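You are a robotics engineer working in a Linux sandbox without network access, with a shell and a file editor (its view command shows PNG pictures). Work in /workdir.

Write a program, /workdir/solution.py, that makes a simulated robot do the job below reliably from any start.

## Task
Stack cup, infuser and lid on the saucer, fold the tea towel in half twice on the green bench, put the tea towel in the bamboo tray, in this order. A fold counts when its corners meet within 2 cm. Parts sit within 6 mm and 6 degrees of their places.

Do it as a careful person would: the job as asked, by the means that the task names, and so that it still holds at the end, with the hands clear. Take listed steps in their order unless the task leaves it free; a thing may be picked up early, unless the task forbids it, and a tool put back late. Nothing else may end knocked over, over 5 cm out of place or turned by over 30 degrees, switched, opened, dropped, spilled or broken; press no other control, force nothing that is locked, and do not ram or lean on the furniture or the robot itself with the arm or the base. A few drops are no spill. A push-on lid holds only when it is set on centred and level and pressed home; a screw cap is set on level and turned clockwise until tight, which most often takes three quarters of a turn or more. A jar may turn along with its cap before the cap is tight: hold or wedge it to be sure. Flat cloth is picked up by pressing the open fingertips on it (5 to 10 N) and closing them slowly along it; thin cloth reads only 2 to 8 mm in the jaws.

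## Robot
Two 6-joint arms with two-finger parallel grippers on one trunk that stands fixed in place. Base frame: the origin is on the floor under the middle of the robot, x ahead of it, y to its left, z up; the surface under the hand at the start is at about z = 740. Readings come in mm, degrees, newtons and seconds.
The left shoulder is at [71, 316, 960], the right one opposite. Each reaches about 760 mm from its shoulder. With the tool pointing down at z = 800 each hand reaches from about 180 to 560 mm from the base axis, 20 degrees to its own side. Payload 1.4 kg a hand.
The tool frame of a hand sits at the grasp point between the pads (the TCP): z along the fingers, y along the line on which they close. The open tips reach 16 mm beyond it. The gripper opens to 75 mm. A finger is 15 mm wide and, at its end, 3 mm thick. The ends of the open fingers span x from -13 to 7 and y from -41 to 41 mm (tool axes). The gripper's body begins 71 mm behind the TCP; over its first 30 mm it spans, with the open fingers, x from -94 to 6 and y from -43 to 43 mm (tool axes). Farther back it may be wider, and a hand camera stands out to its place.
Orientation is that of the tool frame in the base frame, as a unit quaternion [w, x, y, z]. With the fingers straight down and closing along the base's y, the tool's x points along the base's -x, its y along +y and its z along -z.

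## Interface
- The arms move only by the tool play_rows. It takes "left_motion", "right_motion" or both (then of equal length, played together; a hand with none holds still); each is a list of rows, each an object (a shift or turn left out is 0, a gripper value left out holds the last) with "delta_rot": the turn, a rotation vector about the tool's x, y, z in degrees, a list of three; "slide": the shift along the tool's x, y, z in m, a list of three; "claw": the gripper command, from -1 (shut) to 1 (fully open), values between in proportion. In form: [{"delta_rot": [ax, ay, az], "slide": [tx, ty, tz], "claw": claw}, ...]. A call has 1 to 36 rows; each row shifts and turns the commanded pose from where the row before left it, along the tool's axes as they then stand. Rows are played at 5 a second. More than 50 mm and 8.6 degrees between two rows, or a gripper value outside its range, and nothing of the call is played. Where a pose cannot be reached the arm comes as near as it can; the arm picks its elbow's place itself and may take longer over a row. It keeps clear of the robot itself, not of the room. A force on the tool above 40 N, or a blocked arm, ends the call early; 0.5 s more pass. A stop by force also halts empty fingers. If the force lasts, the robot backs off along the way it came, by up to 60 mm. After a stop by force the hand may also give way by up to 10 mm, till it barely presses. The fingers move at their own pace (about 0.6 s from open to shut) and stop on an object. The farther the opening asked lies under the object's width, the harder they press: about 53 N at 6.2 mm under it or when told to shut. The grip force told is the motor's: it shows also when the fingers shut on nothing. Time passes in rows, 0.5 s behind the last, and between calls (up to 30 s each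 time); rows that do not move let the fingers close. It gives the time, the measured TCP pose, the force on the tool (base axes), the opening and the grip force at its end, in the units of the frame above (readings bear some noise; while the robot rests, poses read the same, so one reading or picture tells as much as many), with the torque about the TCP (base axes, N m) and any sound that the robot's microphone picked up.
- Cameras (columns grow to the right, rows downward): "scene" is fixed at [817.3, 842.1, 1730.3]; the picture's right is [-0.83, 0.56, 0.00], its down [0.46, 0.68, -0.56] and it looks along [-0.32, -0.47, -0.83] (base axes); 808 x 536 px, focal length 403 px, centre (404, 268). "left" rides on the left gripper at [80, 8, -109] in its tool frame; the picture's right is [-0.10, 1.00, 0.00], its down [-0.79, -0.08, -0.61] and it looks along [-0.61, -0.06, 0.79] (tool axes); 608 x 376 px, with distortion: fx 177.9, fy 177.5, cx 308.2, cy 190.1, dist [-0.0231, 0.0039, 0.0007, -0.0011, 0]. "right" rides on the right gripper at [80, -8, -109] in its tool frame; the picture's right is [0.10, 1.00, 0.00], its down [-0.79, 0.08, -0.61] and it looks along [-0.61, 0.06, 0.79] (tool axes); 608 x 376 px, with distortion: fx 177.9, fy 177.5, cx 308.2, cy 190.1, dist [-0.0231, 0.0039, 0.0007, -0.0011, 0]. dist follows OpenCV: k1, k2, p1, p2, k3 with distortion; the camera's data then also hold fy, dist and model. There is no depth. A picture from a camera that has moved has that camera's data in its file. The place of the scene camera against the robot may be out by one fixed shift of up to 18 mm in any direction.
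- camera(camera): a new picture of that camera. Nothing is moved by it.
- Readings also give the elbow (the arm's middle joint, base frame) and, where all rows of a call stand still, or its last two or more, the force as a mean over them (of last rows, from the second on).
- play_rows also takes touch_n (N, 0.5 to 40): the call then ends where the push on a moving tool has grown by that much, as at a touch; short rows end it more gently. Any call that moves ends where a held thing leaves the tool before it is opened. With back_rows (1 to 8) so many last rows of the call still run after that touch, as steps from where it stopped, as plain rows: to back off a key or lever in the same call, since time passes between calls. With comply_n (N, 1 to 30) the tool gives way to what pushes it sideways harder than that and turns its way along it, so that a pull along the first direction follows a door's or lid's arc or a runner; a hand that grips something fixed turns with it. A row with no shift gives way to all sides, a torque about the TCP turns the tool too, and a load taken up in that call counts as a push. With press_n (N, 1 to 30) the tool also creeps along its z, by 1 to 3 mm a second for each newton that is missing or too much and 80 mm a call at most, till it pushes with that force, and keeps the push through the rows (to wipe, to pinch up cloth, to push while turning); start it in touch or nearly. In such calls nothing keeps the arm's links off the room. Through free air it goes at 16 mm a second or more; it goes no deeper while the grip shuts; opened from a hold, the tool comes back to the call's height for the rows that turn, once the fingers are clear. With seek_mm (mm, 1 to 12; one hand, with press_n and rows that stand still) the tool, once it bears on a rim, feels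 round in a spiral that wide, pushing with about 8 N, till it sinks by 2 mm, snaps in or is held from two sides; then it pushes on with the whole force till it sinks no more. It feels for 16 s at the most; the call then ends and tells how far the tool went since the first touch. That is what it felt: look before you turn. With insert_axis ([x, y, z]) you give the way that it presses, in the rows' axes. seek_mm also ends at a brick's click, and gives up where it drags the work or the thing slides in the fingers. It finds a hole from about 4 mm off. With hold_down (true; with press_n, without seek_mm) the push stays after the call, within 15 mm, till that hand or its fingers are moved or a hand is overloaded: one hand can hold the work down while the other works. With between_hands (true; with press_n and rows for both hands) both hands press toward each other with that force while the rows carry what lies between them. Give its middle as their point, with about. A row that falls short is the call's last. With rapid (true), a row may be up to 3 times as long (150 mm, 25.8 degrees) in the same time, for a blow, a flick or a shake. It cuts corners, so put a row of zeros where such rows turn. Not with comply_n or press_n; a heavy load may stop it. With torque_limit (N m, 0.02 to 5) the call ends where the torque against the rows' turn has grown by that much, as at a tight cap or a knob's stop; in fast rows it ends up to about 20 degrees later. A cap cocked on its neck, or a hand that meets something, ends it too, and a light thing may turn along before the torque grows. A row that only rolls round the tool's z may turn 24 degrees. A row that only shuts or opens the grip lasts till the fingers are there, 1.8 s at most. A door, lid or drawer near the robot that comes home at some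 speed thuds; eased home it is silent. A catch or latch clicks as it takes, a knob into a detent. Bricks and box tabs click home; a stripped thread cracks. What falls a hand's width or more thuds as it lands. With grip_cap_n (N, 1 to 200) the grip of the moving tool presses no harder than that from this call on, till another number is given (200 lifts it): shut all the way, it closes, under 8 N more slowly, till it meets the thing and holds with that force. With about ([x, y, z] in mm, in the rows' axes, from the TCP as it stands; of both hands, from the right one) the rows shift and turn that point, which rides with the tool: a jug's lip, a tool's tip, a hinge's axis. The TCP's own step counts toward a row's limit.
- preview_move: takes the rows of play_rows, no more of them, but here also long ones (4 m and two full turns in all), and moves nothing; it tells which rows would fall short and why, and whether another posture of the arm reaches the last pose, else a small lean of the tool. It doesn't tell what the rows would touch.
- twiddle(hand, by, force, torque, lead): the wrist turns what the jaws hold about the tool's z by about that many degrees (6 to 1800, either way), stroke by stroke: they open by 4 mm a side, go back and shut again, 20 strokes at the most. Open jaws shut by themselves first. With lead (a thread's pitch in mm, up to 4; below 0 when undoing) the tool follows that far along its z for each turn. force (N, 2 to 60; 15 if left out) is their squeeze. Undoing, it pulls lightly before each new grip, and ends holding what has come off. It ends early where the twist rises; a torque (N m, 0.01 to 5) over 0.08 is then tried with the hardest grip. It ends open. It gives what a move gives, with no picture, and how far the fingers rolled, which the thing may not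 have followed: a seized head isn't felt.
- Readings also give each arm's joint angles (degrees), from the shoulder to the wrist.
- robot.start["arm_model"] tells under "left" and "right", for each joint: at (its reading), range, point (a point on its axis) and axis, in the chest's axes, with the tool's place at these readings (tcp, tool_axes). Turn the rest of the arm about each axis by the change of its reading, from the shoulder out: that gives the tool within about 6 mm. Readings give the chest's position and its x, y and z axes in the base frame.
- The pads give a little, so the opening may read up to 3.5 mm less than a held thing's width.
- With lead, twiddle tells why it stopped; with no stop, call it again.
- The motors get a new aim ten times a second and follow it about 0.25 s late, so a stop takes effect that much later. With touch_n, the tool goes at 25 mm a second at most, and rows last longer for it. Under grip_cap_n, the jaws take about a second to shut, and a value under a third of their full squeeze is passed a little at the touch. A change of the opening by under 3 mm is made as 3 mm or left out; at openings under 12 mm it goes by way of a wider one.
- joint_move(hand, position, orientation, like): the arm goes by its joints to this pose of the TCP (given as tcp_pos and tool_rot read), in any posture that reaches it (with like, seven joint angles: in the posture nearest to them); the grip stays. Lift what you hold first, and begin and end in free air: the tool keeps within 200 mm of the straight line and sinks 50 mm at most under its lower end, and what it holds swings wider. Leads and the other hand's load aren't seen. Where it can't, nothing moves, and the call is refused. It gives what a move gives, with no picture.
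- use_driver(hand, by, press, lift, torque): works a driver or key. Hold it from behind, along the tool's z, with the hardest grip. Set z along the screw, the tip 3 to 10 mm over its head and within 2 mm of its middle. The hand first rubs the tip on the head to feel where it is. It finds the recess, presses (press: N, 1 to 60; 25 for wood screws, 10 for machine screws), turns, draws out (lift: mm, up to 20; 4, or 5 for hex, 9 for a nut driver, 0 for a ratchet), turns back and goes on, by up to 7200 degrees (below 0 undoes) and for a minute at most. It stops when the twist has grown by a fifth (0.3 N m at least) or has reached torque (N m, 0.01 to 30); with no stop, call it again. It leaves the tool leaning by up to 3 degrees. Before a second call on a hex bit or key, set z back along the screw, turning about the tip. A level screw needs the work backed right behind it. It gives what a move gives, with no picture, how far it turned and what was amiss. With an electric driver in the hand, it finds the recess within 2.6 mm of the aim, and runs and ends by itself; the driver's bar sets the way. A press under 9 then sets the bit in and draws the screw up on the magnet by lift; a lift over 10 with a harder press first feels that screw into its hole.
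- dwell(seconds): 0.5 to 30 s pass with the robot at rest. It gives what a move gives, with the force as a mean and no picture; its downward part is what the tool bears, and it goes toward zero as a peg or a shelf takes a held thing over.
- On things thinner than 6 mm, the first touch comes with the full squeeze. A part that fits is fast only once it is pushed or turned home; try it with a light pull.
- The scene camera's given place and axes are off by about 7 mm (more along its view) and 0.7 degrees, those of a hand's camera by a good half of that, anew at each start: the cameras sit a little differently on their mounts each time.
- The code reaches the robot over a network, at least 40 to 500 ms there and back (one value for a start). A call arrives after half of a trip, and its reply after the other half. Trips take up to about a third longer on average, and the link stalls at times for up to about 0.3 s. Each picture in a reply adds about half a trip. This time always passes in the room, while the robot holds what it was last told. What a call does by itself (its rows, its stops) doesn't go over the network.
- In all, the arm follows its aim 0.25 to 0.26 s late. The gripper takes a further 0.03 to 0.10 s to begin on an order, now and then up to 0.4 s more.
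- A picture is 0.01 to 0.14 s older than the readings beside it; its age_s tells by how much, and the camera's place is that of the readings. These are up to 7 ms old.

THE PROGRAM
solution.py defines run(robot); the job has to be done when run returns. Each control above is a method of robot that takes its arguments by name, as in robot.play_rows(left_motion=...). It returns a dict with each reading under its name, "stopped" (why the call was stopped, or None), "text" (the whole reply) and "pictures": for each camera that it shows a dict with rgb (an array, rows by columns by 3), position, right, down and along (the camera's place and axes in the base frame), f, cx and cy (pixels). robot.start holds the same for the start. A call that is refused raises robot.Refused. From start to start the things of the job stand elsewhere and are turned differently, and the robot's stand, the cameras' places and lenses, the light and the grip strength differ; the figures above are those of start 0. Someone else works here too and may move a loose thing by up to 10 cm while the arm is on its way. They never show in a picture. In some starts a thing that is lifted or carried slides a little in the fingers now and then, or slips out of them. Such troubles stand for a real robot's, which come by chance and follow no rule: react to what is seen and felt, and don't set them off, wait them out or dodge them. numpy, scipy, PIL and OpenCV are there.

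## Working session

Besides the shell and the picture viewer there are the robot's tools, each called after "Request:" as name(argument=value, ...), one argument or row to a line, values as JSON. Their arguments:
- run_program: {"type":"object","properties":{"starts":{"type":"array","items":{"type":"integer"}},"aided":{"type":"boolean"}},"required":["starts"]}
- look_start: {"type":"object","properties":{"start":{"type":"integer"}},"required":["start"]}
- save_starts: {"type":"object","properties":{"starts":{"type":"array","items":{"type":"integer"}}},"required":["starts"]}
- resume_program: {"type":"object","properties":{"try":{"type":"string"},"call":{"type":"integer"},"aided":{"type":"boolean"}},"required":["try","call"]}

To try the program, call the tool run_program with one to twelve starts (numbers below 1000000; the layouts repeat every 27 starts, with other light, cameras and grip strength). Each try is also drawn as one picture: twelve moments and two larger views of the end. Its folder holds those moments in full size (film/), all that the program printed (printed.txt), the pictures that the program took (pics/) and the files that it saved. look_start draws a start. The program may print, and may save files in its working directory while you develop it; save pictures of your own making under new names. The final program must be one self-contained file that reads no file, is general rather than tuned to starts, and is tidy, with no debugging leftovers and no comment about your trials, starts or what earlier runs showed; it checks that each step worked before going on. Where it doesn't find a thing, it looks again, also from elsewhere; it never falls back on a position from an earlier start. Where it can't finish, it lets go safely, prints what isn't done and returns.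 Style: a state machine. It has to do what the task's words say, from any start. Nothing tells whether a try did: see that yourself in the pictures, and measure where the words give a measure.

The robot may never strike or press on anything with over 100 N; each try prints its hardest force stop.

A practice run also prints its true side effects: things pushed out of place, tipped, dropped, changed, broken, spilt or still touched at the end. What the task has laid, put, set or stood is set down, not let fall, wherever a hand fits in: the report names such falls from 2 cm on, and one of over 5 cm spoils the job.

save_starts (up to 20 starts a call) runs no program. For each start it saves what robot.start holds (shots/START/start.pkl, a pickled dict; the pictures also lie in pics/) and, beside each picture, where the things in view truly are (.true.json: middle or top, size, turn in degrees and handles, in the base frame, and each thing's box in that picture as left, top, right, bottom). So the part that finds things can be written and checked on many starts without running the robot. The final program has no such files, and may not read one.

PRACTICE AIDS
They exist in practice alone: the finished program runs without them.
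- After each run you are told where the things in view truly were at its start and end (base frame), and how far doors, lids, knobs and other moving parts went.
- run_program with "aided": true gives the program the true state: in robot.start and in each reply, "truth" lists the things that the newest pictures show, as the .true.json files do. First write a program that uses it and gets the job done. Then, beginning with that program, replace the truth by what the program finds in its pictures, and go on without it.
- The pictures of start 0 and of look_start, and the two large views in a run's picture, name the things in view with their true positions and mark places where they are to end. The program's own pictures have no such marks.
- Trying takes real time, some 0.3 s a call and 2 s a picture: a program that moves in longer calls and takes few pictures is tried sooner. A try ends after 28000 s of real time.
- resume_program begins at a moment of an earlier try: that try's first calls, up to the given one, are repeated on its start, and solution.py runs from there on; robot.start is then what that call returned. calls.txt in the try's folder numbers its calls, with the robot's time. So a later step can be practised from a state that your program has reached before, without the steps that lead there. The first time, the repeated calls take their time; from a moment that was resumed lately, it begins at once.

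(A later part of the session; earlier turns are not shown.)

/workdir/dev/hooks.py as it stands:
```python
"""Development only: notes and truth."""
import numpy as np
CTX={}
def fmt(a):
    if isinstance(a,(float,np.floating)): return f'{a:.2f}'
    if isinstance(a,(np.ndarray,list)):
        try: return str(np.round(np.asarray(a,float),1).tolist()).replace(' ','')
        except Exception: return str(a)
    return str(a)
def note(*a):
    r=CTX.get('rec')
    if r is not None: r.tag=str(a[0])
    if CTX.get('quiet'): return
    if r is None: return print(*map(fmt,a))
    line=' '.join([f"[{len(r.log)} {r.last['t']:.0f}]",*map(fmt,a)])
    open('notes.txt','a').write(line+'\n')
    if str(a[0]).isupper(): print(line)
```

```bash
cd /workdir; ls; ls src dev; wc -l src/*.py dev/*.py solution.py
```

```text
dev
pics
runs
shots
solution.py
src
start0
dev:
__pycache__
build.py
core.py
ev.py
fit2.py
fit3.py
fitk.py
gt.py
gt3.py
hooks.py
lib0.py
queue.txt
rec.py
shape.py
tutil.py
xp.py
xq.py

src:
a_geometry.py
b_pictures.py
c_parts.py
d_outlines.py
e_body.py
f_stack.py
   207 src/a_geometry.py
   382 src/b_pictures.py
   170 src/c_parts.py
    69 src/d_outlines.py
   190 src/e_body.py
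   278 src/f_stack.py
     9 dev/build.py
  1298 dev/core.py
    46 dev/ev.py
    36 dev/fit2.py
    32 dev/fit3.py
    37 dev/fitk.py
    56 dev/gt.py
    13 dev/gt3.py
    17 dev/hooks.py
    72 dev/lib0.py
    26 dev/rec.py
    36 dev/shape.py
    44 dev/tutil.py
   116 dev/xp.py
   204 dev/xq.py
    27 solution.py
  3365 total
```

```bash
cd /workdir; cat src/a_geometry.py; cat src/e_body.py
```

```text
"""Stack a tea set on its saucer, fold a tea towel twice and lay it in the tray.

All lengths are in mm and all angles in degrees. The arms' readings are off by some degrees,
so every picture also refines a model of those errors against the edges of the bench, and all
planning is done in the corrected frame.
"""
from collections import namedtuple

import cv2
import numpy as np
from scipy.ndimage import gaussian_filter1d, map_coordinates, uniform_filter1d
from scipy.spatial.transform import Rotation

HANDS = ("left", "right")
UP = np.array([0.0, 0.0, 1.0])
BENCH_Z = 740.0
BENCH_HALF = np.array([350.0, 600.0])


# ---------------------------------------------------------------------------- geometry

def rot_x(angle):
    c, s = np.cos(np.radians(angle)), np.sin(np.radians(angle))
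    return np.array([[1, 0, 0], [0, c, -s], [0, s, c]])


def rot_y(angle):
    c, s = np.cos(np.radians(angle)), np.sin(np.radians(angle))
    return np.array([[c, 0, s], [0, 1, 0], [-s, 0, c]])


def rot_z(angle):
    c, s = np.cos(np.radians(angle)), np.sin(np.radians(angle))
    return np.array([[c, -s, 0], [s, c, 0], [0, 0, 1]])


def turn(vector):
    """Rotation matrix of a rotation vector."""
    return cv2.Rodrigues(np.radians(np.asarray(vector, float)))[0]


def turn_of(matrix):
    """Rotation vector of a rotation matrix."""
    return Rotation.from_matrix(matrix).as_rotvec(degrees=True)


def norm(vector):
    return np.linalg.norm(vector, axis=-1)


def unit(vector):
    vector = np.asarray(vector, float)
    return vector / (norm(vector)[..., None] + 1e-12)


def heading(vector):
    return np.degrees(np.arctan2(vector[1], vector[0]))


def towards(angle):
    return rot_z(angle)[:, 0]


def wrap(angle):
    return (angle + 180) % 360 - 180


def at(point, height):
    """The point that lies a given height over the bench at this place."""
    return np.array([point[0], point[1], BENCH_Z + height])


def pointing_down(yaw=0.0, tilt=0.0, lean=0.0):
    """Tool axes with the fingers down, swung forward by tilt and sideways by lean."""
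    return rot_z(yaw) @ rot_y(180 - tilt) @ rot_x(lean)


class Pose(namedtuple("Pose", "p R")):
    def __matmul__(self, other):
        return Pose(self.p + self.R @ other.p, self.R @ other.R)

    def inverse(self):
        return Pose(-self.R.T @ self.p, self.R.T)

    def apply(self, points):
        return np.asarray(points, float) @ self.R.T + self.p

    def shifted(self, shift):
        return Pose(self.p + shift, self.R)

    def nudged(self, twist):
        return Pose(self.p + twist[:3], turn(twist[3:6]) @ self.R)

    def twist_to(self, other):
        return np.r_[other.p - self.p, turn_of(other.R @ self.R.T)]


def jacobian(function, x, step=1e-3):
    value = function(x)
    columns = [(function(x + step * e) - value) / step for e in np.eye(len(x))]
    return value, np.array(columns).T


def robust_fit(residuals, start, mean, prior, scale, rounds=4):
    """Minimise Cauchy-weighted residuals under a Gaussian prior (given as information).

    Returns the optimum and the information that the residuals add there."""
    x = np.array(start, float)
    r, J = jacobian(residuals, x)
    for _ in range(rounds):
        weight = 1 / (1 + (r / scale) ** 2) / max(1.0, scale)
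        information = J.T @ (J * weight[:, None])
        x = x - np.linalg.solve(information + prior, J.T @ (weight * r) + prior @ (x - mean))
        r = residuals(x)
    return x, information


# ---------------------------------------------------------------------------- the arms

SIDE = {"left": 1.0, "right": -1.0}
SHOULDER = {hand: np.array([60.0, 300.0 * side, 960.0]) for hand, side in SIDE.items()}
UPPER_ARM, FOREARM, WRIST = 264.0, np.array([-60.0, 0.0, 245.0]), 74.0
TOOL = np.array([44.0, 0.0, 166.3])
JOINT_LOW = np.array([-148.0, -88.0, 2.0, -88.0, 2.0, -118.0])
JOINT_HIGH = np.array([173.0, 118.0, 175.0, 88.0, 178.0, 118.0])
TIP = 16.0
FULL_OPENING = 75.0
CAMERA_MOUNT = {
    hand: Pose(np.array([80.0, 7.9 * side, -109.5]),
               rot_z(-90 + 5.6 * side) @ rot_x(37.76) @ rot_z(179.9))
    for hand, side in SIDE.items()}
FINGER_BALLS = np.array([[-2, 2, 8, 8], [-9, 4, -12, 15], [-18, 10, -36, 22], [-26, 12, -55, 26]])
HAND_BALLS = np.array([[88, 0, -119, 20], [52, 0, -119, 12], [18, 0, -119, 14], [-44, 0, -122, 36],
                       [-20, 18, -84, 30], [-20, -18, -84, 30], [-68, 18, -84, 30],
                       [-68, -18, -84, 30]])
TOOL_BALLS = 2 * len(FINGER_BALLS) + len(HAND_BALLS)


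def forward(hand, q):
    """The tool's pose and a point and axis for each joint."""
    sign = -SIDE[hand]
    R = rot_z(sign * q[0])
    p = SHOULDER[hand]
    points, axes = [p], [sign * UP]
    for link, angle in (([20.0, 0, 0], q[1]), ([0, 0, UPPER_ARM], q[2]), (FOREARM, q[3])):
        p, R = p + R @ link, R @ rot_y(angle)
        points.append(p)
        axes.append(R[:, 1])
    p = p + WRIST * R[:, 2]
    R = R @ rot_x(sign * (q[4] - 90))
    points += [p, p]
    axes += [sign * R[:, 0], sign * R[:, 2]]
    R = R @ rot_z(sign * q[5])
    return Pose(p + R @ TOOL, R), np.array(points), np.array(axes)


def inverse(hand, pose):
    """Joint angles for a tool pose, and by how far the pose lies beyond the arm's length."""
    sign = -SIDE[hand]
    wrist = pose.p - pose.R @ TOOL - SHOULDER[hand]
    azimuth = heading(wrist)
    A = rot_z(-azimuth) @ pose.R
    swing = np.degrees(np.arcsin(np.clip(-A[1, 2], -1, 1)))
    pitch = np.degrees(np.arctan2(A[0, 2], A[2, 2])) % 360
    roll = heading(((rot_y(pitch) @ rot_x(swing)).T @ A)[:, 0])
    out = norm(wrist[:2]) - 20 - WRIST * np.sin(np.radians(pitch))
    rise = wrist[2] - WRIST * np.cos(np.radians(pitch))
    fore, span = norm(FOREARM), np.hypot(out, rise)
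    cosine = (span ** 2 - UPPER_ARM ** 2 - fore ** 2) / (2 * UPPER_ARM * fore)
    bend = np.arccos(np.clip(cosine, -1, 1))
    shoulder = np.degrees(np.arctan2(out, rise)
                          - np.arctan2(fore * np.sin(bend), UPPER_ARM + fore * np.cos(bend)))
    elbow = np.degrees(bend + np.arctan2(-FOREARM[0], FOREARM[2]))
    q = [sign * azimuth, shoulder, elbow, pitch - shoulder - elbow, 90 + sign * swing, sign * roll]
    return np.array(q), span - UPPER_ARM - fore


def in_reach(hand, pose, spare=12.0):
    """Whether the arm can take this pose with some length, and a few degrees, to spare."""
    q, beyond = inverse(hand, pose)
    return beyond < -spare and (q > JOINT_LOW + 6).all() and (q < JOINT_HIGH - 6).all()


def bearing(hand, point):
    return heading(point[:2] - SHOULDER[hand][:2])


def balls(hand, pose, opening):
    """Balls (x, y, z, radius) that cover the fingers, the hand and the arm, in this order."""
    _, points, axes = forward(hand, inverse(hand, pose)[0])
    finger = FINGER_BALLS + [0, opening / 2, 0, 0]
    local = np.vstack([finger, finger * [1, -1, 1, 1], HAND_BALLS])
    steps = np.linspace(0, 1, 5)[:, None]
    arm = np.vstack([points[4] + 70 * SIDE[hand] * axes[4], points[4],
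                     points[3] + steps * (points[2] - points[3]),
                     points[2] + steps * (points[1] - points[2])])
    radii = np.r_[local[:, 3], 38, 40, 45, 45, 50, 60, 60, 60, 45, 42, 42, 45]
    return np.c_[np.vstack([pose.apply(local[:, :3]), arm]), radii]


def gravity_torques(hand, q):
    """What the links' weight asks of the four middle joints, in N m."""
    tool, points, axes = forward(hand, q)
    centres = np.array([*((points[1:4] + points[2:5]) / 2), points[4] + 54 * tool.R[:, 2]])
    weights = 9.81e-3 * np.array([1.24, 0.85, 0.46, 1.1])
    arms = np.array([weights[j:] @ (centres[j:] - points[j + 1]) for j in range(4)])
    return arms[:, 0] * axes[1:5, 1] - arms[:, 1] * axes[1:5, 0]


# ---------------------------------------------------------------------------- moving and looking

ROW_TIME = 0.2
ROWS_PER_CALL = 36
JOINT_SPEED = 55.0


class Trouble(Exception):
    """A step did not go as planned."""


class Block(namedtuple("Block", "middle half rounding top")):
    """Something to keep clear of: a box with rounded sides that reaches up to a height."""

    def gaps(self, some):
        aside = norm(np.maximum(abs(some[:, :2] - self.middle[:2]) - self.half, 0)) - self.rounding
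        above = some[:, 2] - self.top
        outside = np.hypot(np.maximum(aside, 0), np.maximum(above, 0))
        return outside + np.minimum(np.maximum(aside, above), 0) - some[:, 3]


BENCH_BLOCK = Block(np.zeros(2), 5000.0, 0.0, BENCH_Z)
TRUNK_BLOCKS = [Block(BEAM.mean(0), np.ptp(BEAM, axis=0)[:2] / 2, 0.0, BEAM[:, 2].max()),
                *(Block(SHOULDER[hand], 0.0, 52.0, 1000.0) for hand in HANDS)]


def room_for(hand, pose, opening, blocks, fingers=True):
    """How far the hand and its wrist keep from the trunk and from these blocks."""
    some = balls(hand, pose, opening)[0 if fingers else 2 * len(FINGER_BALLS):TOOL_BALLS + 3]
    return min(block.gaps(some).min() for block in blocks + TRUNK_BLOCKS)


def swing(hand, start, goal, arch, count):
    """Poses on the way from start to goal by the joints, with the arm raised midway by arch."""
    q0, q1 = inverse(hand, start)[0], inverse(hand, goal)[0]
    path = []
    for t in np.linspace(0, 1, count + 1)[1:-1]:
        lift = arch * np.sin(np.pi * t) ** 0.7 * np.array([0, -1, 0, 0.5, 0, 0])
        q = np.clip(q0 + (q1 - q0) * t + lift, JOINT_LOW + 3, JOINT_HIGH - 3)
        path.append(forward(hand, q)[0])
    return path + [goal]


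def claw(opening):
    return float(np.clip(2 * opening / FULL_OPENING - 1, -1, 1))


def row(start, end, opening=None):
    """The row that leads from one pose to the next."""
    step = start.inverse() @ end
    grip = {} if opening is None else {"claw": claw(opening)}
    return {"slide": (step.p / 1000).tolist(), "delta_rot": turn_of(step.R).tolist(), **grip}


def camera_pose(data):
    u, _, v = np.linalg.svd(np.c_[data["right"], data["down"], data["along"]])
    return Pose(np.array(data["position"], float), u @ v)


class Body:
    """Both arms and all cameras, spoken to in the corrected frame."""

    def __init__(self, robot):
        self.robot, self.state = robot, robot.start
        self.chroma = {}
        pictures = robot.start["pictures"]
        scene = Picture(pictures["scene"], camera_pose(pictures["scene"]))
        scene.hide_beam()
        self.calibration = Calibration(find_bench(scene))
        for name in ("scene",) + HANDS:
            self.develop(name, pictures[name])

    def read(self, hand):
        w, x, y, z = self.state[hand + "_tool_rot"]
        return Pose(np.array(self.state[hand + "_tcp_pos"], float),
                    Rotation.from_quat([x, y, z, w]).as_matrix())

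    def pose(self, hand):
        return self.calibration.true_pose(hand, self.read(hand))

    def opening(self, hand):
        return self.state[hand + "_width"]

    def look(self, name):
        return self.develop(name, self.robot.camera(camera=name)["pictures"][name])

    def develop(self, name, data):
        """Make a Picture of a camera's data, and learn from it where that camera is."""
        calibration, read = self.calibration, camera_pose(data)
        if name != "scene":
            read = Pose(self.read(name).p, read.R @ CAMERA_MOUNT[name].R.T)
        pose = calibration.camera(name, read)(calibration.x[calibration.PART[name]])
        picture = Picture(data, pose, self.chroma.get(name))
        self.chroma[name] = picture.bench_chroma
        if name != "scene":
            if self.opening(name) > FULL_OPENING - 2 and not calibration.knows_mount(name):
                calibration.fit_fingers(name, picture, self.opening(name))
            picture.hide_hand(calibration.mount(name), self.opening(name))
        picture.hide_beam()
        for hand in HANDS:
            if hand != name:
                picture.hide_balls(balls(hand, self.pose(hand), self.opening(hand)))
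        calibration.fit_bench(name, read, picture)
        return picture

    def play(self, rows, **options):
        """Play rows of equal length for one hand or both. Returns why they stopped early."""
        for first in range(0, len(next(iter(rows.values()))), ROWS_PER_CALL):
            motions = {hand + "_motion": some[first:first + ROWS_PER_CALL]
                       for hand, some in rows.items()}
            self.state = self.robot.play_rows(**motions, **options)
            if self.state["stopped"]:
                return self.state["stopped"]
            if "out of reach" in self.state["text"]:
                return "out of reach"
        return None

    def reads(self, paths):
        """The paths as the arms would read them, each from where its hand stands."""
        return {hand: [self.read(hand)] + [self.calibration.read_pose(hand, pose) for pose in path]
                for hand, path in paths.items()}

    def can(self, paths):
        """Whether the robot would get through these waypoints without meeting itself."""
        motions = {hand + "_motion": [row(a, b) for a, b in zip(poses, poses[1:])]
                   for hand, poses in self.reads(paths).items()}
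        return "fall short" not in self.robot.preview_move(**motions)["text"]

    def move(self, paths, speed=200.0, spin=38.0, opening=None, **options):
        """Lead the hands through their waypoints, in step with each other."""
        reads = self.reads(paths)
        twists = {hand: np.array([a.twist_to(b) for a, b in zip(poses, poses[1:])])
                  for hand, poses in reads.items()}
        seconds = 1e-3
        for hand, poses in reads.items():
            joints = np.diff([inverse(hand, pose)[0] for pose in poses], axis=0)
            seconds = np.maximum(seconds, np.max([norm(twists[hand][:, :3]) / speed,
                                                  norm(twists[hand][:, 3:]) / spin,
                                                  abs(joints).max(1) / JOINT_SPEED], axis=0))
        clock = np.r_[0, np.cumsum(seconds)]
        ticks = np.linspace(0, clock[-1], 1 + int(np.ceil(clock[-1] / ROW_TIME)))
        progress = np.interp(ticks, clock, np.arange(len(clock)))
        legs = np.minimum(progress.astype(int), len(seconds) - 1)
        rows = {}
        for hand, poses in reads.items():
            steps = [poses[k].nudged((t - k) * twists[hand][k]) for t, k in zip(progress, legs)]
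            rows[hand] = [row(a, b, opening) for a, b in zip(steps, steps[1:])]
        return self.play(rows, **options)

    def lead(self, paths, **options):
        """Move, and take an early stop for trouble."""
        stopped = self.move(paths, **options)
        if stopped:
            raise Trouble(f"the arm stopped ({stopped})")

    def settle(self, goals, tolerance=1.0, tries=3):
        """Work off what sag and friction have left between the hands and their goals."""
        for _ in range(tries):
            off = {hand: [goal] for hand, goal in goals.items()
                   if norm(self.pose(hand).p - goal.p) > tolerance}
            if not off or self.move(off, speed=60.0):
                return

    def travel(self, goals, blocks, opening=None):
        """Swing empty hands to their goals, in an arch that is as high as it has to be."""
        blocks = blocks + [BENCH_BLOCK]
        for arch in (0, 6, 12, 20, 30, 42):
            paths = {hand: swing(hand, self.pose(hand), goal, arch, 12)
                     for hand, goal in goals.items()}
            for hand, path in paths.items():
                room = [room_for(hand, pose, self.opening(hand), blocks)
                        for pose in [self.pose(hand)] + path]
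                if min(room) < min(25, room[0] - 2, room[-1] - 2):
                    break
            else:
                if self.can(paths):
                    return self.lead(paths, opening=opening)
        raise Trouble("no free way for the arm")

    def grip(self, hands, opening, pace=12.0, **options):
        """Open or shut the fingers by so many mm a row."""
        for _ in range(5):
            count = max(2, int(max(abs(self.opening(hand) - opening) for hand in hands) / pace))
            rows = {hand: [{"claw": claw(width), "delta_rot": [0, 0, 0.02 * (-1) ** k]} for k, width
                           in enumerate(np.linspace(self.opening(hand), opening, count + 1)[1:])]
                    + [{}] * 2 for hand in hands}
            if not self.play(rows, **options):
                return
```

```bash
cd /workdir; cat src/b_pictures.py
```

```text
# ---------------------------------------------------------------------------- pictures

BEAM = np.array([[x, y, z] for x in (-100, 165) for y in (-440, 440) for z in (810, 872)], float)
FINGER_OUTER = np.array([[5.5, 21.7, -41.1], [5.5, 8.3, -9.1], [5.5, 3.0, 16.0], [5.5, 0.8, 16.0]])
FINGER_INNER = np.array([[-12.5, 0.0, 8.9], [-36.5, 0.0, -31.1]])
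FINGER_HULL = np.array([[6, 0, 16], [6, 4, 16], [-9, 0, 16], [6, 0, -64], [6, 30, -60],
                        [-58, 0, -64], [-58, 30, -64]], float)
HAND_IN_PICTURE = np.array([[225, 376], [190, 325], [180, 275], [240, 254], [380, 254],
                            [440, 275], [430, 325], [395, 376]], np.int32)
FAINT = 0.7
ANY_EDGE = 0.3
CIRCLE = np.array([towards(angle) for angle in range(0, 360, 5)])


def lattice(limits, step):
    """The points of a regular grid that reaches so far to all sides of the origin."""
    axes = [np.arange(-(limit // step), limit // step + 1) * step for limit in limits]
    return np.stack(np.meshgrid(*axes), -1).reshape(-1, len(axes))


def ramp(values, low, high):
    return np.clip((values - low) / (high - low), 0, 1)


def sample(image, pixels, outside=0.0):
    """Bilinear values of a float image at an array of pixel positions."""
    flat = pixels.reshape(-1, pixels.shape[-2], 2).astype(np.float32)
    values = cv2.remap(image, flat, None, cv2.INTER_LINEAR, borderValue=(outside,) * 3)
    return values.reshape(pixels.shape[:-1] + image.shape[2:])


def greenest(chroma):
    """The greenest of the colours that fill a good part of a picture."""
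    counts, cool, dull = np.histogram2d(*chroma.T, bins=80, range=[(-0.6, 1.0)] * 2)
    counts = cv2.boxFilter(counts, -1, (5, 5), normalize=False)
    peaks = (counts == cv2.dilate(counts, np.ones((7, 7)))) & (counts > 0.04 * len(chroma))
    rows, columns = np.nonzero(peaks | (counts == counts.max()))
    best = np.argmax(cool[rows] + dull[columns])
    return np.array([cool[rows[best]], dull[columns[best]]]) + 0.01


class Picture:
    """A picture with its lens, its camera's pose and maps of the colours that matter."""

    def __init__(self, data, pose, bench_chroma=None):
        self.pose = pose
        self.focal = np.array([data["f"], data.get("fy", data["f"])])
        self.centre = np.array([data["cx"], data["cy"]]) - 0.5
        self.dist = np.array(data.get("dist", np.zeros(5)), float)
        self.rgb = np.asarray(data["rgb"], np.float32)
        self.clear = np.ones(self.rgb.shape[:2], np.float32)
        self.smooth = cv2.GaussianBlur(self.rgb, (0, 0), 0.7)
        self.grain = 1.0 + np.median(norm(self.smooth[2::3, ::3] - self.smooth[:-2:3, ::3]))
        level = np.log(self.smooth + 4)
        chroma = level[..., 1:2] - level[..., ::2]
        some, light = chroma[::3, ::3].reshape(-1, 2), level[::3, ::3].mean(-1).ravel()
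        self.bench_chroma = greenest(some) if bench_chroma is None else bench_chroma
        self.bench_light = np.median(light)
        for radius in (0.09, 0.06):
            near = norm(some - self.bench_chroma) < radius
            if near.sum() > 300:
                self.bench_chroma = np.median(some[near], axis=0)
                self.bench_light = np.median(light[near])
        cool, dull = np.moveaxis(chroma - self.bench_chroma.astype(np.float32), -1, 0)
        self.dark = np.float32(self.bench_light) - level.mean(-1)
        self.green = ramp(np.hypot(cool, dull), 0.17, 0.09)
        self.foreign = 1 - self.green
        self.teal = ramp(cool, -0.06, 0.06) * ramp(dull, -0.07, -0.14) * ramp(dull, -0.40, -0.32)
        self.grey = ramp(np.hypot(cool + 0.2, dull + 0.2), 0.19, 0.11)
        self.warm = ramp(cool, -0.06, -0.14)
        self.blue = ramp(dull, -0.29, -0.37)
        self.wood = ramp(cool, -0.15, -0.25) * ramp(dull, 0.0, 0.1)
        self.cloth = self.foreign * (1 - self.wood) * np.maximum(self.blue, ramp(dull, -0.02, -0.08))

    def project(self, points, pose=None):
        """Pixels of points; those out of the lens's field come far outside the picture."""
        pose = self.pose if pose is None else pose
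        local = (np.asarray(points, float) - pose.p) @ pose.R
        depth = np.maximum(local[..., 2], 1e-3)
        x, y = local[..., 0] / depth, local[..., 1] / depth
        r2 = np.minimum(x * x + y * y, 9.0)
        k1, k2, p1, p2, k3 = self.dist
        gain = 1 + r2 * (k1 + r2 * (k2 + r2 * k3))
        x, y = np.clip(x, -9, 9), np.clip(y, -9, 9)
        bent = np.stack([x * gain + 2 * p1 * x * y + p2 * (r2 + 2 * x * x),
                         y * gain + 2 * p2 * x * y + p1 * (r2 + 2 * y * y)], -1)
        return bent * self.focal + self.centre

    def rays(self, pixels):
        """Unit directions of pixels, in the camera's axes."""
        bent = (np.asarray(pixels, float) - self.centre) / self.focal
        flat = cv2.undistortPoints(bent[:, None], np.eye(3), self.dist)[:, 0]
        return unit(np.c_[flat, np.ones(len(flat))])

    def bench_border(self):
        """Rays of the pixels at which the outline of all that is green ends in plain view."""
        green = (cv2.GaussianBlur(self.green * self.clear, (0, 0), 1.0) > 0.5).astype(np.uint8)
        count, labels, stats, _ = cv2.connectedComponentsWithStats(green)
        large = stats[:, cv2.CC_STAT_AREA] > 0.04 * green.sum()
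        large[0] = False
        contours = cv2.findContours(large[labels].astype(np.uint8), cv2.RETR_EXTERNAL,
                                    cv2.CHAIN_APPROX_NONE)[0]
        if not contours:
            return np.zeros((0, 3))
        pixels = np.vstack(contours)[::3, 0]
        rays = self.rays(pixels)
        flat = (rays[:, :2] / rays[:, 2:] * self.focal).astype(np.float32)
        hull = cv2.convexHull(flat)
        outermost = np.array([cv2.pointPolygonTest(hull, p, True) < 3 for p in flat.tolist()])
        inner = cv2.erode(self.clear, np.ones((7, 7)), borderValue=0)
        return rays[outermost & (inner[pixels[:, 1], pixels[:, 0]] > 0)]

    def sees(self, points):
        return sample(self.clear, self.project(points))

    def hide(self, points, margin=0, pose=None):
        """Leave out what lies behind the convex hull of these points."""
        hull = cv2.convexHull(np.round(self.project(points, pose)).astype(np.int32))
        cv2.fillConvexPoly(self.clear, hull, 0.0)
        if margin:
            cv2.polylines(self.clear, [hull], True, 0.0, 2 * margin)

    def hide_balls(self, some):
        for *centre, radius in some:
            ray = centre - self.pose.p
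            if ray @ self.pose.R[:, 2] > max(0.3 * norm(ray), radius):
                across = unit(np.cross(ray, self.pose.R[:, 1]))
                plane = np.array([across, np.cross(unit(ray), across)])
                self.hide(centre + (radius + 6) * CIRCLE[::6, :2] @ plane)

    def hide_beam(self):
        steps = np.linspace(0, 1, 12)[:, None, None]
        points = (BEAM[:, None, None] * steps + BEAM * (1 - steps)).reshape(-1, 3)
        local = self.pose.inverse().apply(points)
        ahead = points[local[:, 2] > 0.35 * norm(local)]
        if len(ahead) > 2:
            self.hide(ahead, 5)

    def hide_hand(self, mount, opening):
        cv2.fillPoly(self.clear, [HAND_IN_PICTURE], 0.0)
        for side in (1, -1):
            self.hide((FINGER_HULL + [0, opening / 2, 0]) * [1, side, 1], 2, mount)

    def across(self, points, onward, pose=None):
        """The pixels of points on a line, and its normals there: to the right of its way."""
        pixels = self.project(points, pose)
        return pixels, unit(self.project(onward, pose) - pixels)[:, ::-1] * [-1, 1]

    def edginess(self, pixels, normal, inside):
        """How much pixels lie on an edge across these normals, with one kind of pixel behind it."""
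        change = sample(self.smooth, pixels + normal) - sample(self.smooth, pixels - normal)
        step = sample(inside, pixels - 1.5 * normal) - sample(inside, pixels + 1.5 * normal)
        return np.sqrt(norm(change)) * (ANY_EDGE + np.clip(step, 0, 1)) * sample(self.clear, pixels)

    def edges(self, points, onward, reach, inside, pose=None, outermost=False, strict=True):
        """Look across a predicted line for edges with one kind of pixel on their left; unless
        strict, others will do too. onward holds points a little farther along the line.

        Returns which points found their edge, the edges' pixels and the line's normals."""
        pixels, normal = self.across(points, onward, pose)
        along = normal[:, ::-1] * [1, -1]
        offsets = np.arange(-2 * reach - 10, 2 * reach + 11) / 2
        lines = pixels[:, None] + offsets[None, :, None] * normal[:, None]

        def band(image):
            return sum(sample(image, lines + k * along[:, None]) for k in (-1, 0, 1)) / 3

        slope = norm(gaussian_filter1d(band(self.rgb), 1.4, axis=1, order=1))
        share = uniform_filter1d(band(inside), 3, axis=1)
        step = np.clip(np.roll(share, 4, axis=1) - np.roll(share, -4, axis=1), 0, 1)
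        valid = (slope >= np.roll(slope, 1, axis=1)) & (slope > np.roll(slope, -1, axis=1))
        valid &= (abs(offsets) <= reach) & (slope > 1)
        valid &= uniform_filter1d(band(self.clear), 13 if strict else 7, axis=1) > 0.99
        valid &= (step > 0.4) | (not strict) & (slope > FAINT * self.grain)
        score = valid * np.sqrt(slope) * (ANY_EDGE + step)
        score *= np.exp(offsets / 6 if outermost else -0.5 * (offsets / reach) ** 2)
        rows = np.flatnonzero(valid.any(1))
        best = score[rows].argmax(1)
        a, b, c = (slope[rows, best + k] for k in (-1, 0, 1))
        found = offsets[best] + 0.25 * (a - c) / (a - 2 * b + c - 1e-9)
        return rows, pixels[rows] + found[:, None] * normal[rows], normal[rows]


def outline(corners, spacing, margin=0.0):
    """Points along a polygon, and for each a point a little farther along."""
    points, onward = [], []
    for a, b in zip(corners, np.roll(corners, -1, axis=0)):
        steps = np.arange(margin + spacing / 2, norm(b - a) - margin, spacing)[:, None]
        points.append(a + steps * unit(b - a))
        onward.append(a + (steps + 1) * unit(b - a))
    return np.vstack(points), np.vstack(onward)


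def rectangle(half, height=0.0):
    return np.array([[sx * half[0], sy * half[1], height]
                     for sx, sy in ((-1, -1), (1, -1), (1, 1), (-1, 1))], float)


def level_pose(x, y, yaw):
    return Pose(np.array([x, y, BENCH_Z]), rot_z(yaw))


class Plan:
    """A regular grid over the bench, on which pictures are laid as if seen from above."""

    def __init__(self, middle, half, cell):
        self.cell = cell
        self.xs = middle[0] + np.arange(-half[0], half[0] + cell, cell)
        self.ys = middle[1] + np.arange(-half[1], half[1] + cell, cell)
        self.xy = np.stack(np.meshgrid(self.xs, self.ys, indexing="ij"), -1)

    def pixels(self, picture, height):
        level = np.full(self.xy.shape[:2] + (1,), BENCH_Z + height)
        return picture.project(np.concatenate([self.xy, level], -1))

    def mean(self, pictures, colour, height):
        """How much of a colour the pictures that see a place show there."""
        hits, seen = 0.0, 1e-3
        for picture in pictures:
            pixels = self.pixels(picture, height)
            clear = sample(picture.clear, pixels)
            hits, seen = hits + clear * sample(getattr(picture, colour), pixels), seen + clear
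        return hits / seen

    def best(self, score):
        index = np.unravel_index(np.argmax(score), score.shape)
        return self.xy[index].copy(), float(score[index])

    def box_sum(self, values, half):
        size = tuple(2 * int(round(h / self.cell)) + 1 for h in half[::-1])
        return cv2.boxFilter(values, -1, size, normalize=False, borderType=cv2.BORDER_CONSTANT)


# ---------------------------------------------------------------------------- calibration

class Calibration:
    """A Kalman filter over the errors of both arms, of the cameras, and the bench's place.

    For each arm: joint offsets (6), joint give per N m (4), base shift (3), base tilt (2),
    camera shift (3) and camera turn (3). Then the scene camera's twist and the bench."""

    PART = {"left": np.arange(21), "right": np.arange(21, 42), "scene": np.arange(42, 48)}
    BENCH = np.arange(48, 51)
    ARM_MEAN = np.r_[np.zeros(6), 0.05, 0.02, 0.35, 0.55, np.zeros(4), -0.6, np.zeros(6)]
    ARM_SPREAD = np.r_[0.7, 0.8, 0.8, 3, 2, 2, 0.03, 0.08, 0.15, 0.3, 12, 8, 5, 0.15, 0.2,
                       3, 3, 3, 0.3, 0.3, 0.3]
    ARM_DRIFT = np.r_[[0.02] * 6, np.zeros(4), [0.15] * 3, np.zeros(8)]
    POSE_NOISE = np.r_[[0.6] * 3, [0.07] * 3, [0.5, 0.5, 0.01]]

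    def __init__(self, bench):
        self.x = np.r_[self.ARM_MEAN, self.ARM_MEAN, np.zeros(6), bench, 0.0]
        spread = np.r_[self.ARM_SPREAD, self.ARM_SPREAD, [11] * 3, [0.5] * 3, 30, 30, 1.0]
        self.P = np.diag(spread ** 2)
        for shared, sigma in (([13, 34], 0.3), ([14, 35], 0.6)):
            self.P[np.ix_(shared, shared)] += sigma ** 2

    @property
    def bench(self):
        return level_pose(*self.x[self.BENCH])

    def error(self, hand, q, part=None, torques=None):
        """The rigid motion that takes the tool from where it is read to where it is."""
        part = self.x[self.PART[hand]] if part is None else part
        torques = gravity_torques(hand, q) if torques is None else torques
        bent = q + part[:6] + np.r_[0, part[6:10] * torques, 0]
        tilt = turn([part[13], part[14], 0])
        base = Pose(SHOULDER[hand] - tilt @ SHOULDER[hand] + part[10:13], tilt)
        return base @ forward(hand, bent)[0] @ forward(hand, q)[0].inverse()

    def true_pose(self, hand, read):
        return self.error(hand, inverse(hand, read)[0]) @ read

    def read_pose(self, hand, true):
        read = true
        for _ in range(3):
            read = self.error(hand, inverse(hand, read)[0]).inverse() @ true
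        return read

    def mount(self, hand, part=None):
        part = self.x[self.PART[hand]] if part is None else part
        return CAMERA_MOUNT[hand].nudged(part[15:21])

    def knows_mount(self, hand):
        index = self.PART[hand][15:18]
        return self.P[index, index].sum() < 0.5

    def camera(self, name, read):
        """The camera's true pose as a function of its share of the state."""
        if name == "scene":
            return read.nudged
        q = inverse(name, read)[0]
        torques = gravity_torques(name, q)
        return lambda part: self.error(name, q, part, torques) @ read @ self.mount(name, part)

    def absorb(self, index, H, spread, local, information):
        """Take in the optimum of a fit over local quantities H x with the given prior spread."""
        gain = self.P[:, index] @ H.T @ np.linalg.inv(spread)
        after = np.linalg.inv(np.linalg.inv(spread) + information)
        self.x = self.x + gain @ local
        self.P = self.P - gain @ (spread - after) @ gain.T

    def fit_bench(self, name, read, picture):
        """Refine the state so that the bench's edges lie where the picture shows them."""
        share, camera = self.PART[name], self.camera(name, read)
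        if name != "scene":
            self.P[share, share] += self.ARM_DRIFT ** 2
        pose, bench = camera(self.x[share]), self.x[self.BENCH]
        index = np.r_[share, self.BENCH]
        H = np.zeros((9, len(index)))
        H[:6, :-3] = jacobian(lambda part: pose.twist_to(camera(part)), self.x[share])[1]
        H[6:, -3:] = np.eye(3)
        spread = H @ self.P[np.ix_(index, index)] @ H.T + np.diag(self.POSE_NOISE ** 2)
        rim, onward = outline(rectangle(BENCH_HALF), 12.0, 10.0)
        local = np.zeros(9)
        if np.sqrt(np.trace(spread[3:6, 3:6])) > 0.5:
            rays = picture.bench_border()

            def beyond(y):
                view = pose.nudged(y)
                corners = view.inverse().apply(
                    level_pose(*(bench + y[6:])).apply(rectangle(BENCH_HALF)))
                planes = unit(np.cross(corners, np.roll(corners, -1, axis=0)))
                return (rays @ planes.T).max(1) * picture.focal[0]

            for scale in (20, 10, 5, 2, 1):
                local = robust_fit(beyond, local, 0, np.linalg.inv(spread), scale)[0]
        for reach, scale in ((8, 1.2), (3, 0.6)):
            frame = level_pose(*(bench + local[6:]))
            rows, pixels, normal = picture.edges(frame.apply(rim), frame.apply(onward), reach,
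                                                 picture.green, pose.nudged(local), reach > 4)
            if len(rows) < 20:
                picture.pose = pose
                return

            def residuals(y):
                points = level_pose(*(bench + y[6:])).apply(rim[rows])
                return ((picture.project(points, pose.nudged(y)) - pixels) * normal).sum(1)

            local, information = robust_fit(residuals, local, 0, np.linalg.inv(spread), scale, 6)
        if np.mean(abs(residuals(local)) < 1.2) > 0.6:
            self.absorb(index, H, spread, local, information)
        picture.pose = camera(self.x[share])

    def fit_fingers(self, hand, picture, opening):
        """Refine the camera's mount so that the empty fingers lie where the picture shows them."""
        points, onward = [], []
        for a, b in (*zip(FINGER_OUTER, FINGER_OUTER[1:]), FINGER_INNER):
            steps = a + np.linspace(0.15, 0.85, 8)[:, None] * (b - a) + [0, opening / 2, 0]
            for side in (1, -1):
                points.append(steps * [1, side, 1])
                onward.append((steps + side * unit(b - a)) * [1, side, 1])
        points, onward = np.vstack(points), np.vstack(onward)
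        index = self.PART[hand][15:21]
        spread = self.P[np.ix_(index, index)] + np.diag([0.4] * 3 + [0.02] * 3) ** 2
        prior, mount = np.linalg.inv(spread), self.mount(hand)
        finger = (picture.foreign * (1 - picture.blue) * (1 - picture.teal)
                  * ramp(picture.dark, -0.45, -0.2))
        shifts = lattice([10, 10, 10], 1.0)
        score = picture.edginess(picture.project(points - shifts[:, None], mount),
                                 picture.across(points, onward, mount)[1], finger).mean(1)
        score *= np.exp(-0.008 * (shifts @ prior[:3, :3] * shifts).sum(1))
        local = np.r_[shifts[np.argmax(score)], 0, 0, 0]
        for scale in (1.0, 0.5):
            rows, pixels, normal = picture.edges(points, onward, 2, finger, mount.nudged(local))
            if len(rows) < 0.6 * len(points):
                return

            def residuals(y):
                return ((picture.project(points[rows], mount.nudged(y)) - pixels) * normal).sum(1)

            local, information = robust_fit(residuals, local, 0, prior, scale)
        self.absorb(index, np.eye(6), spread, local, information / 3)


def find_bench(picture):
    """The middle of the bench, roughly, from a picture that shows most of it."""
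    plan = Plan((500, 0), (900, 1300), 8.0)
    pixels = plan.pixels(picture, 0)
    green = sample(picture.green, pixels)
    return plan.best(plan.box_sum(green - 0.25 * sample(picture.clear, pixels), BENCH_HALF))[0]
```

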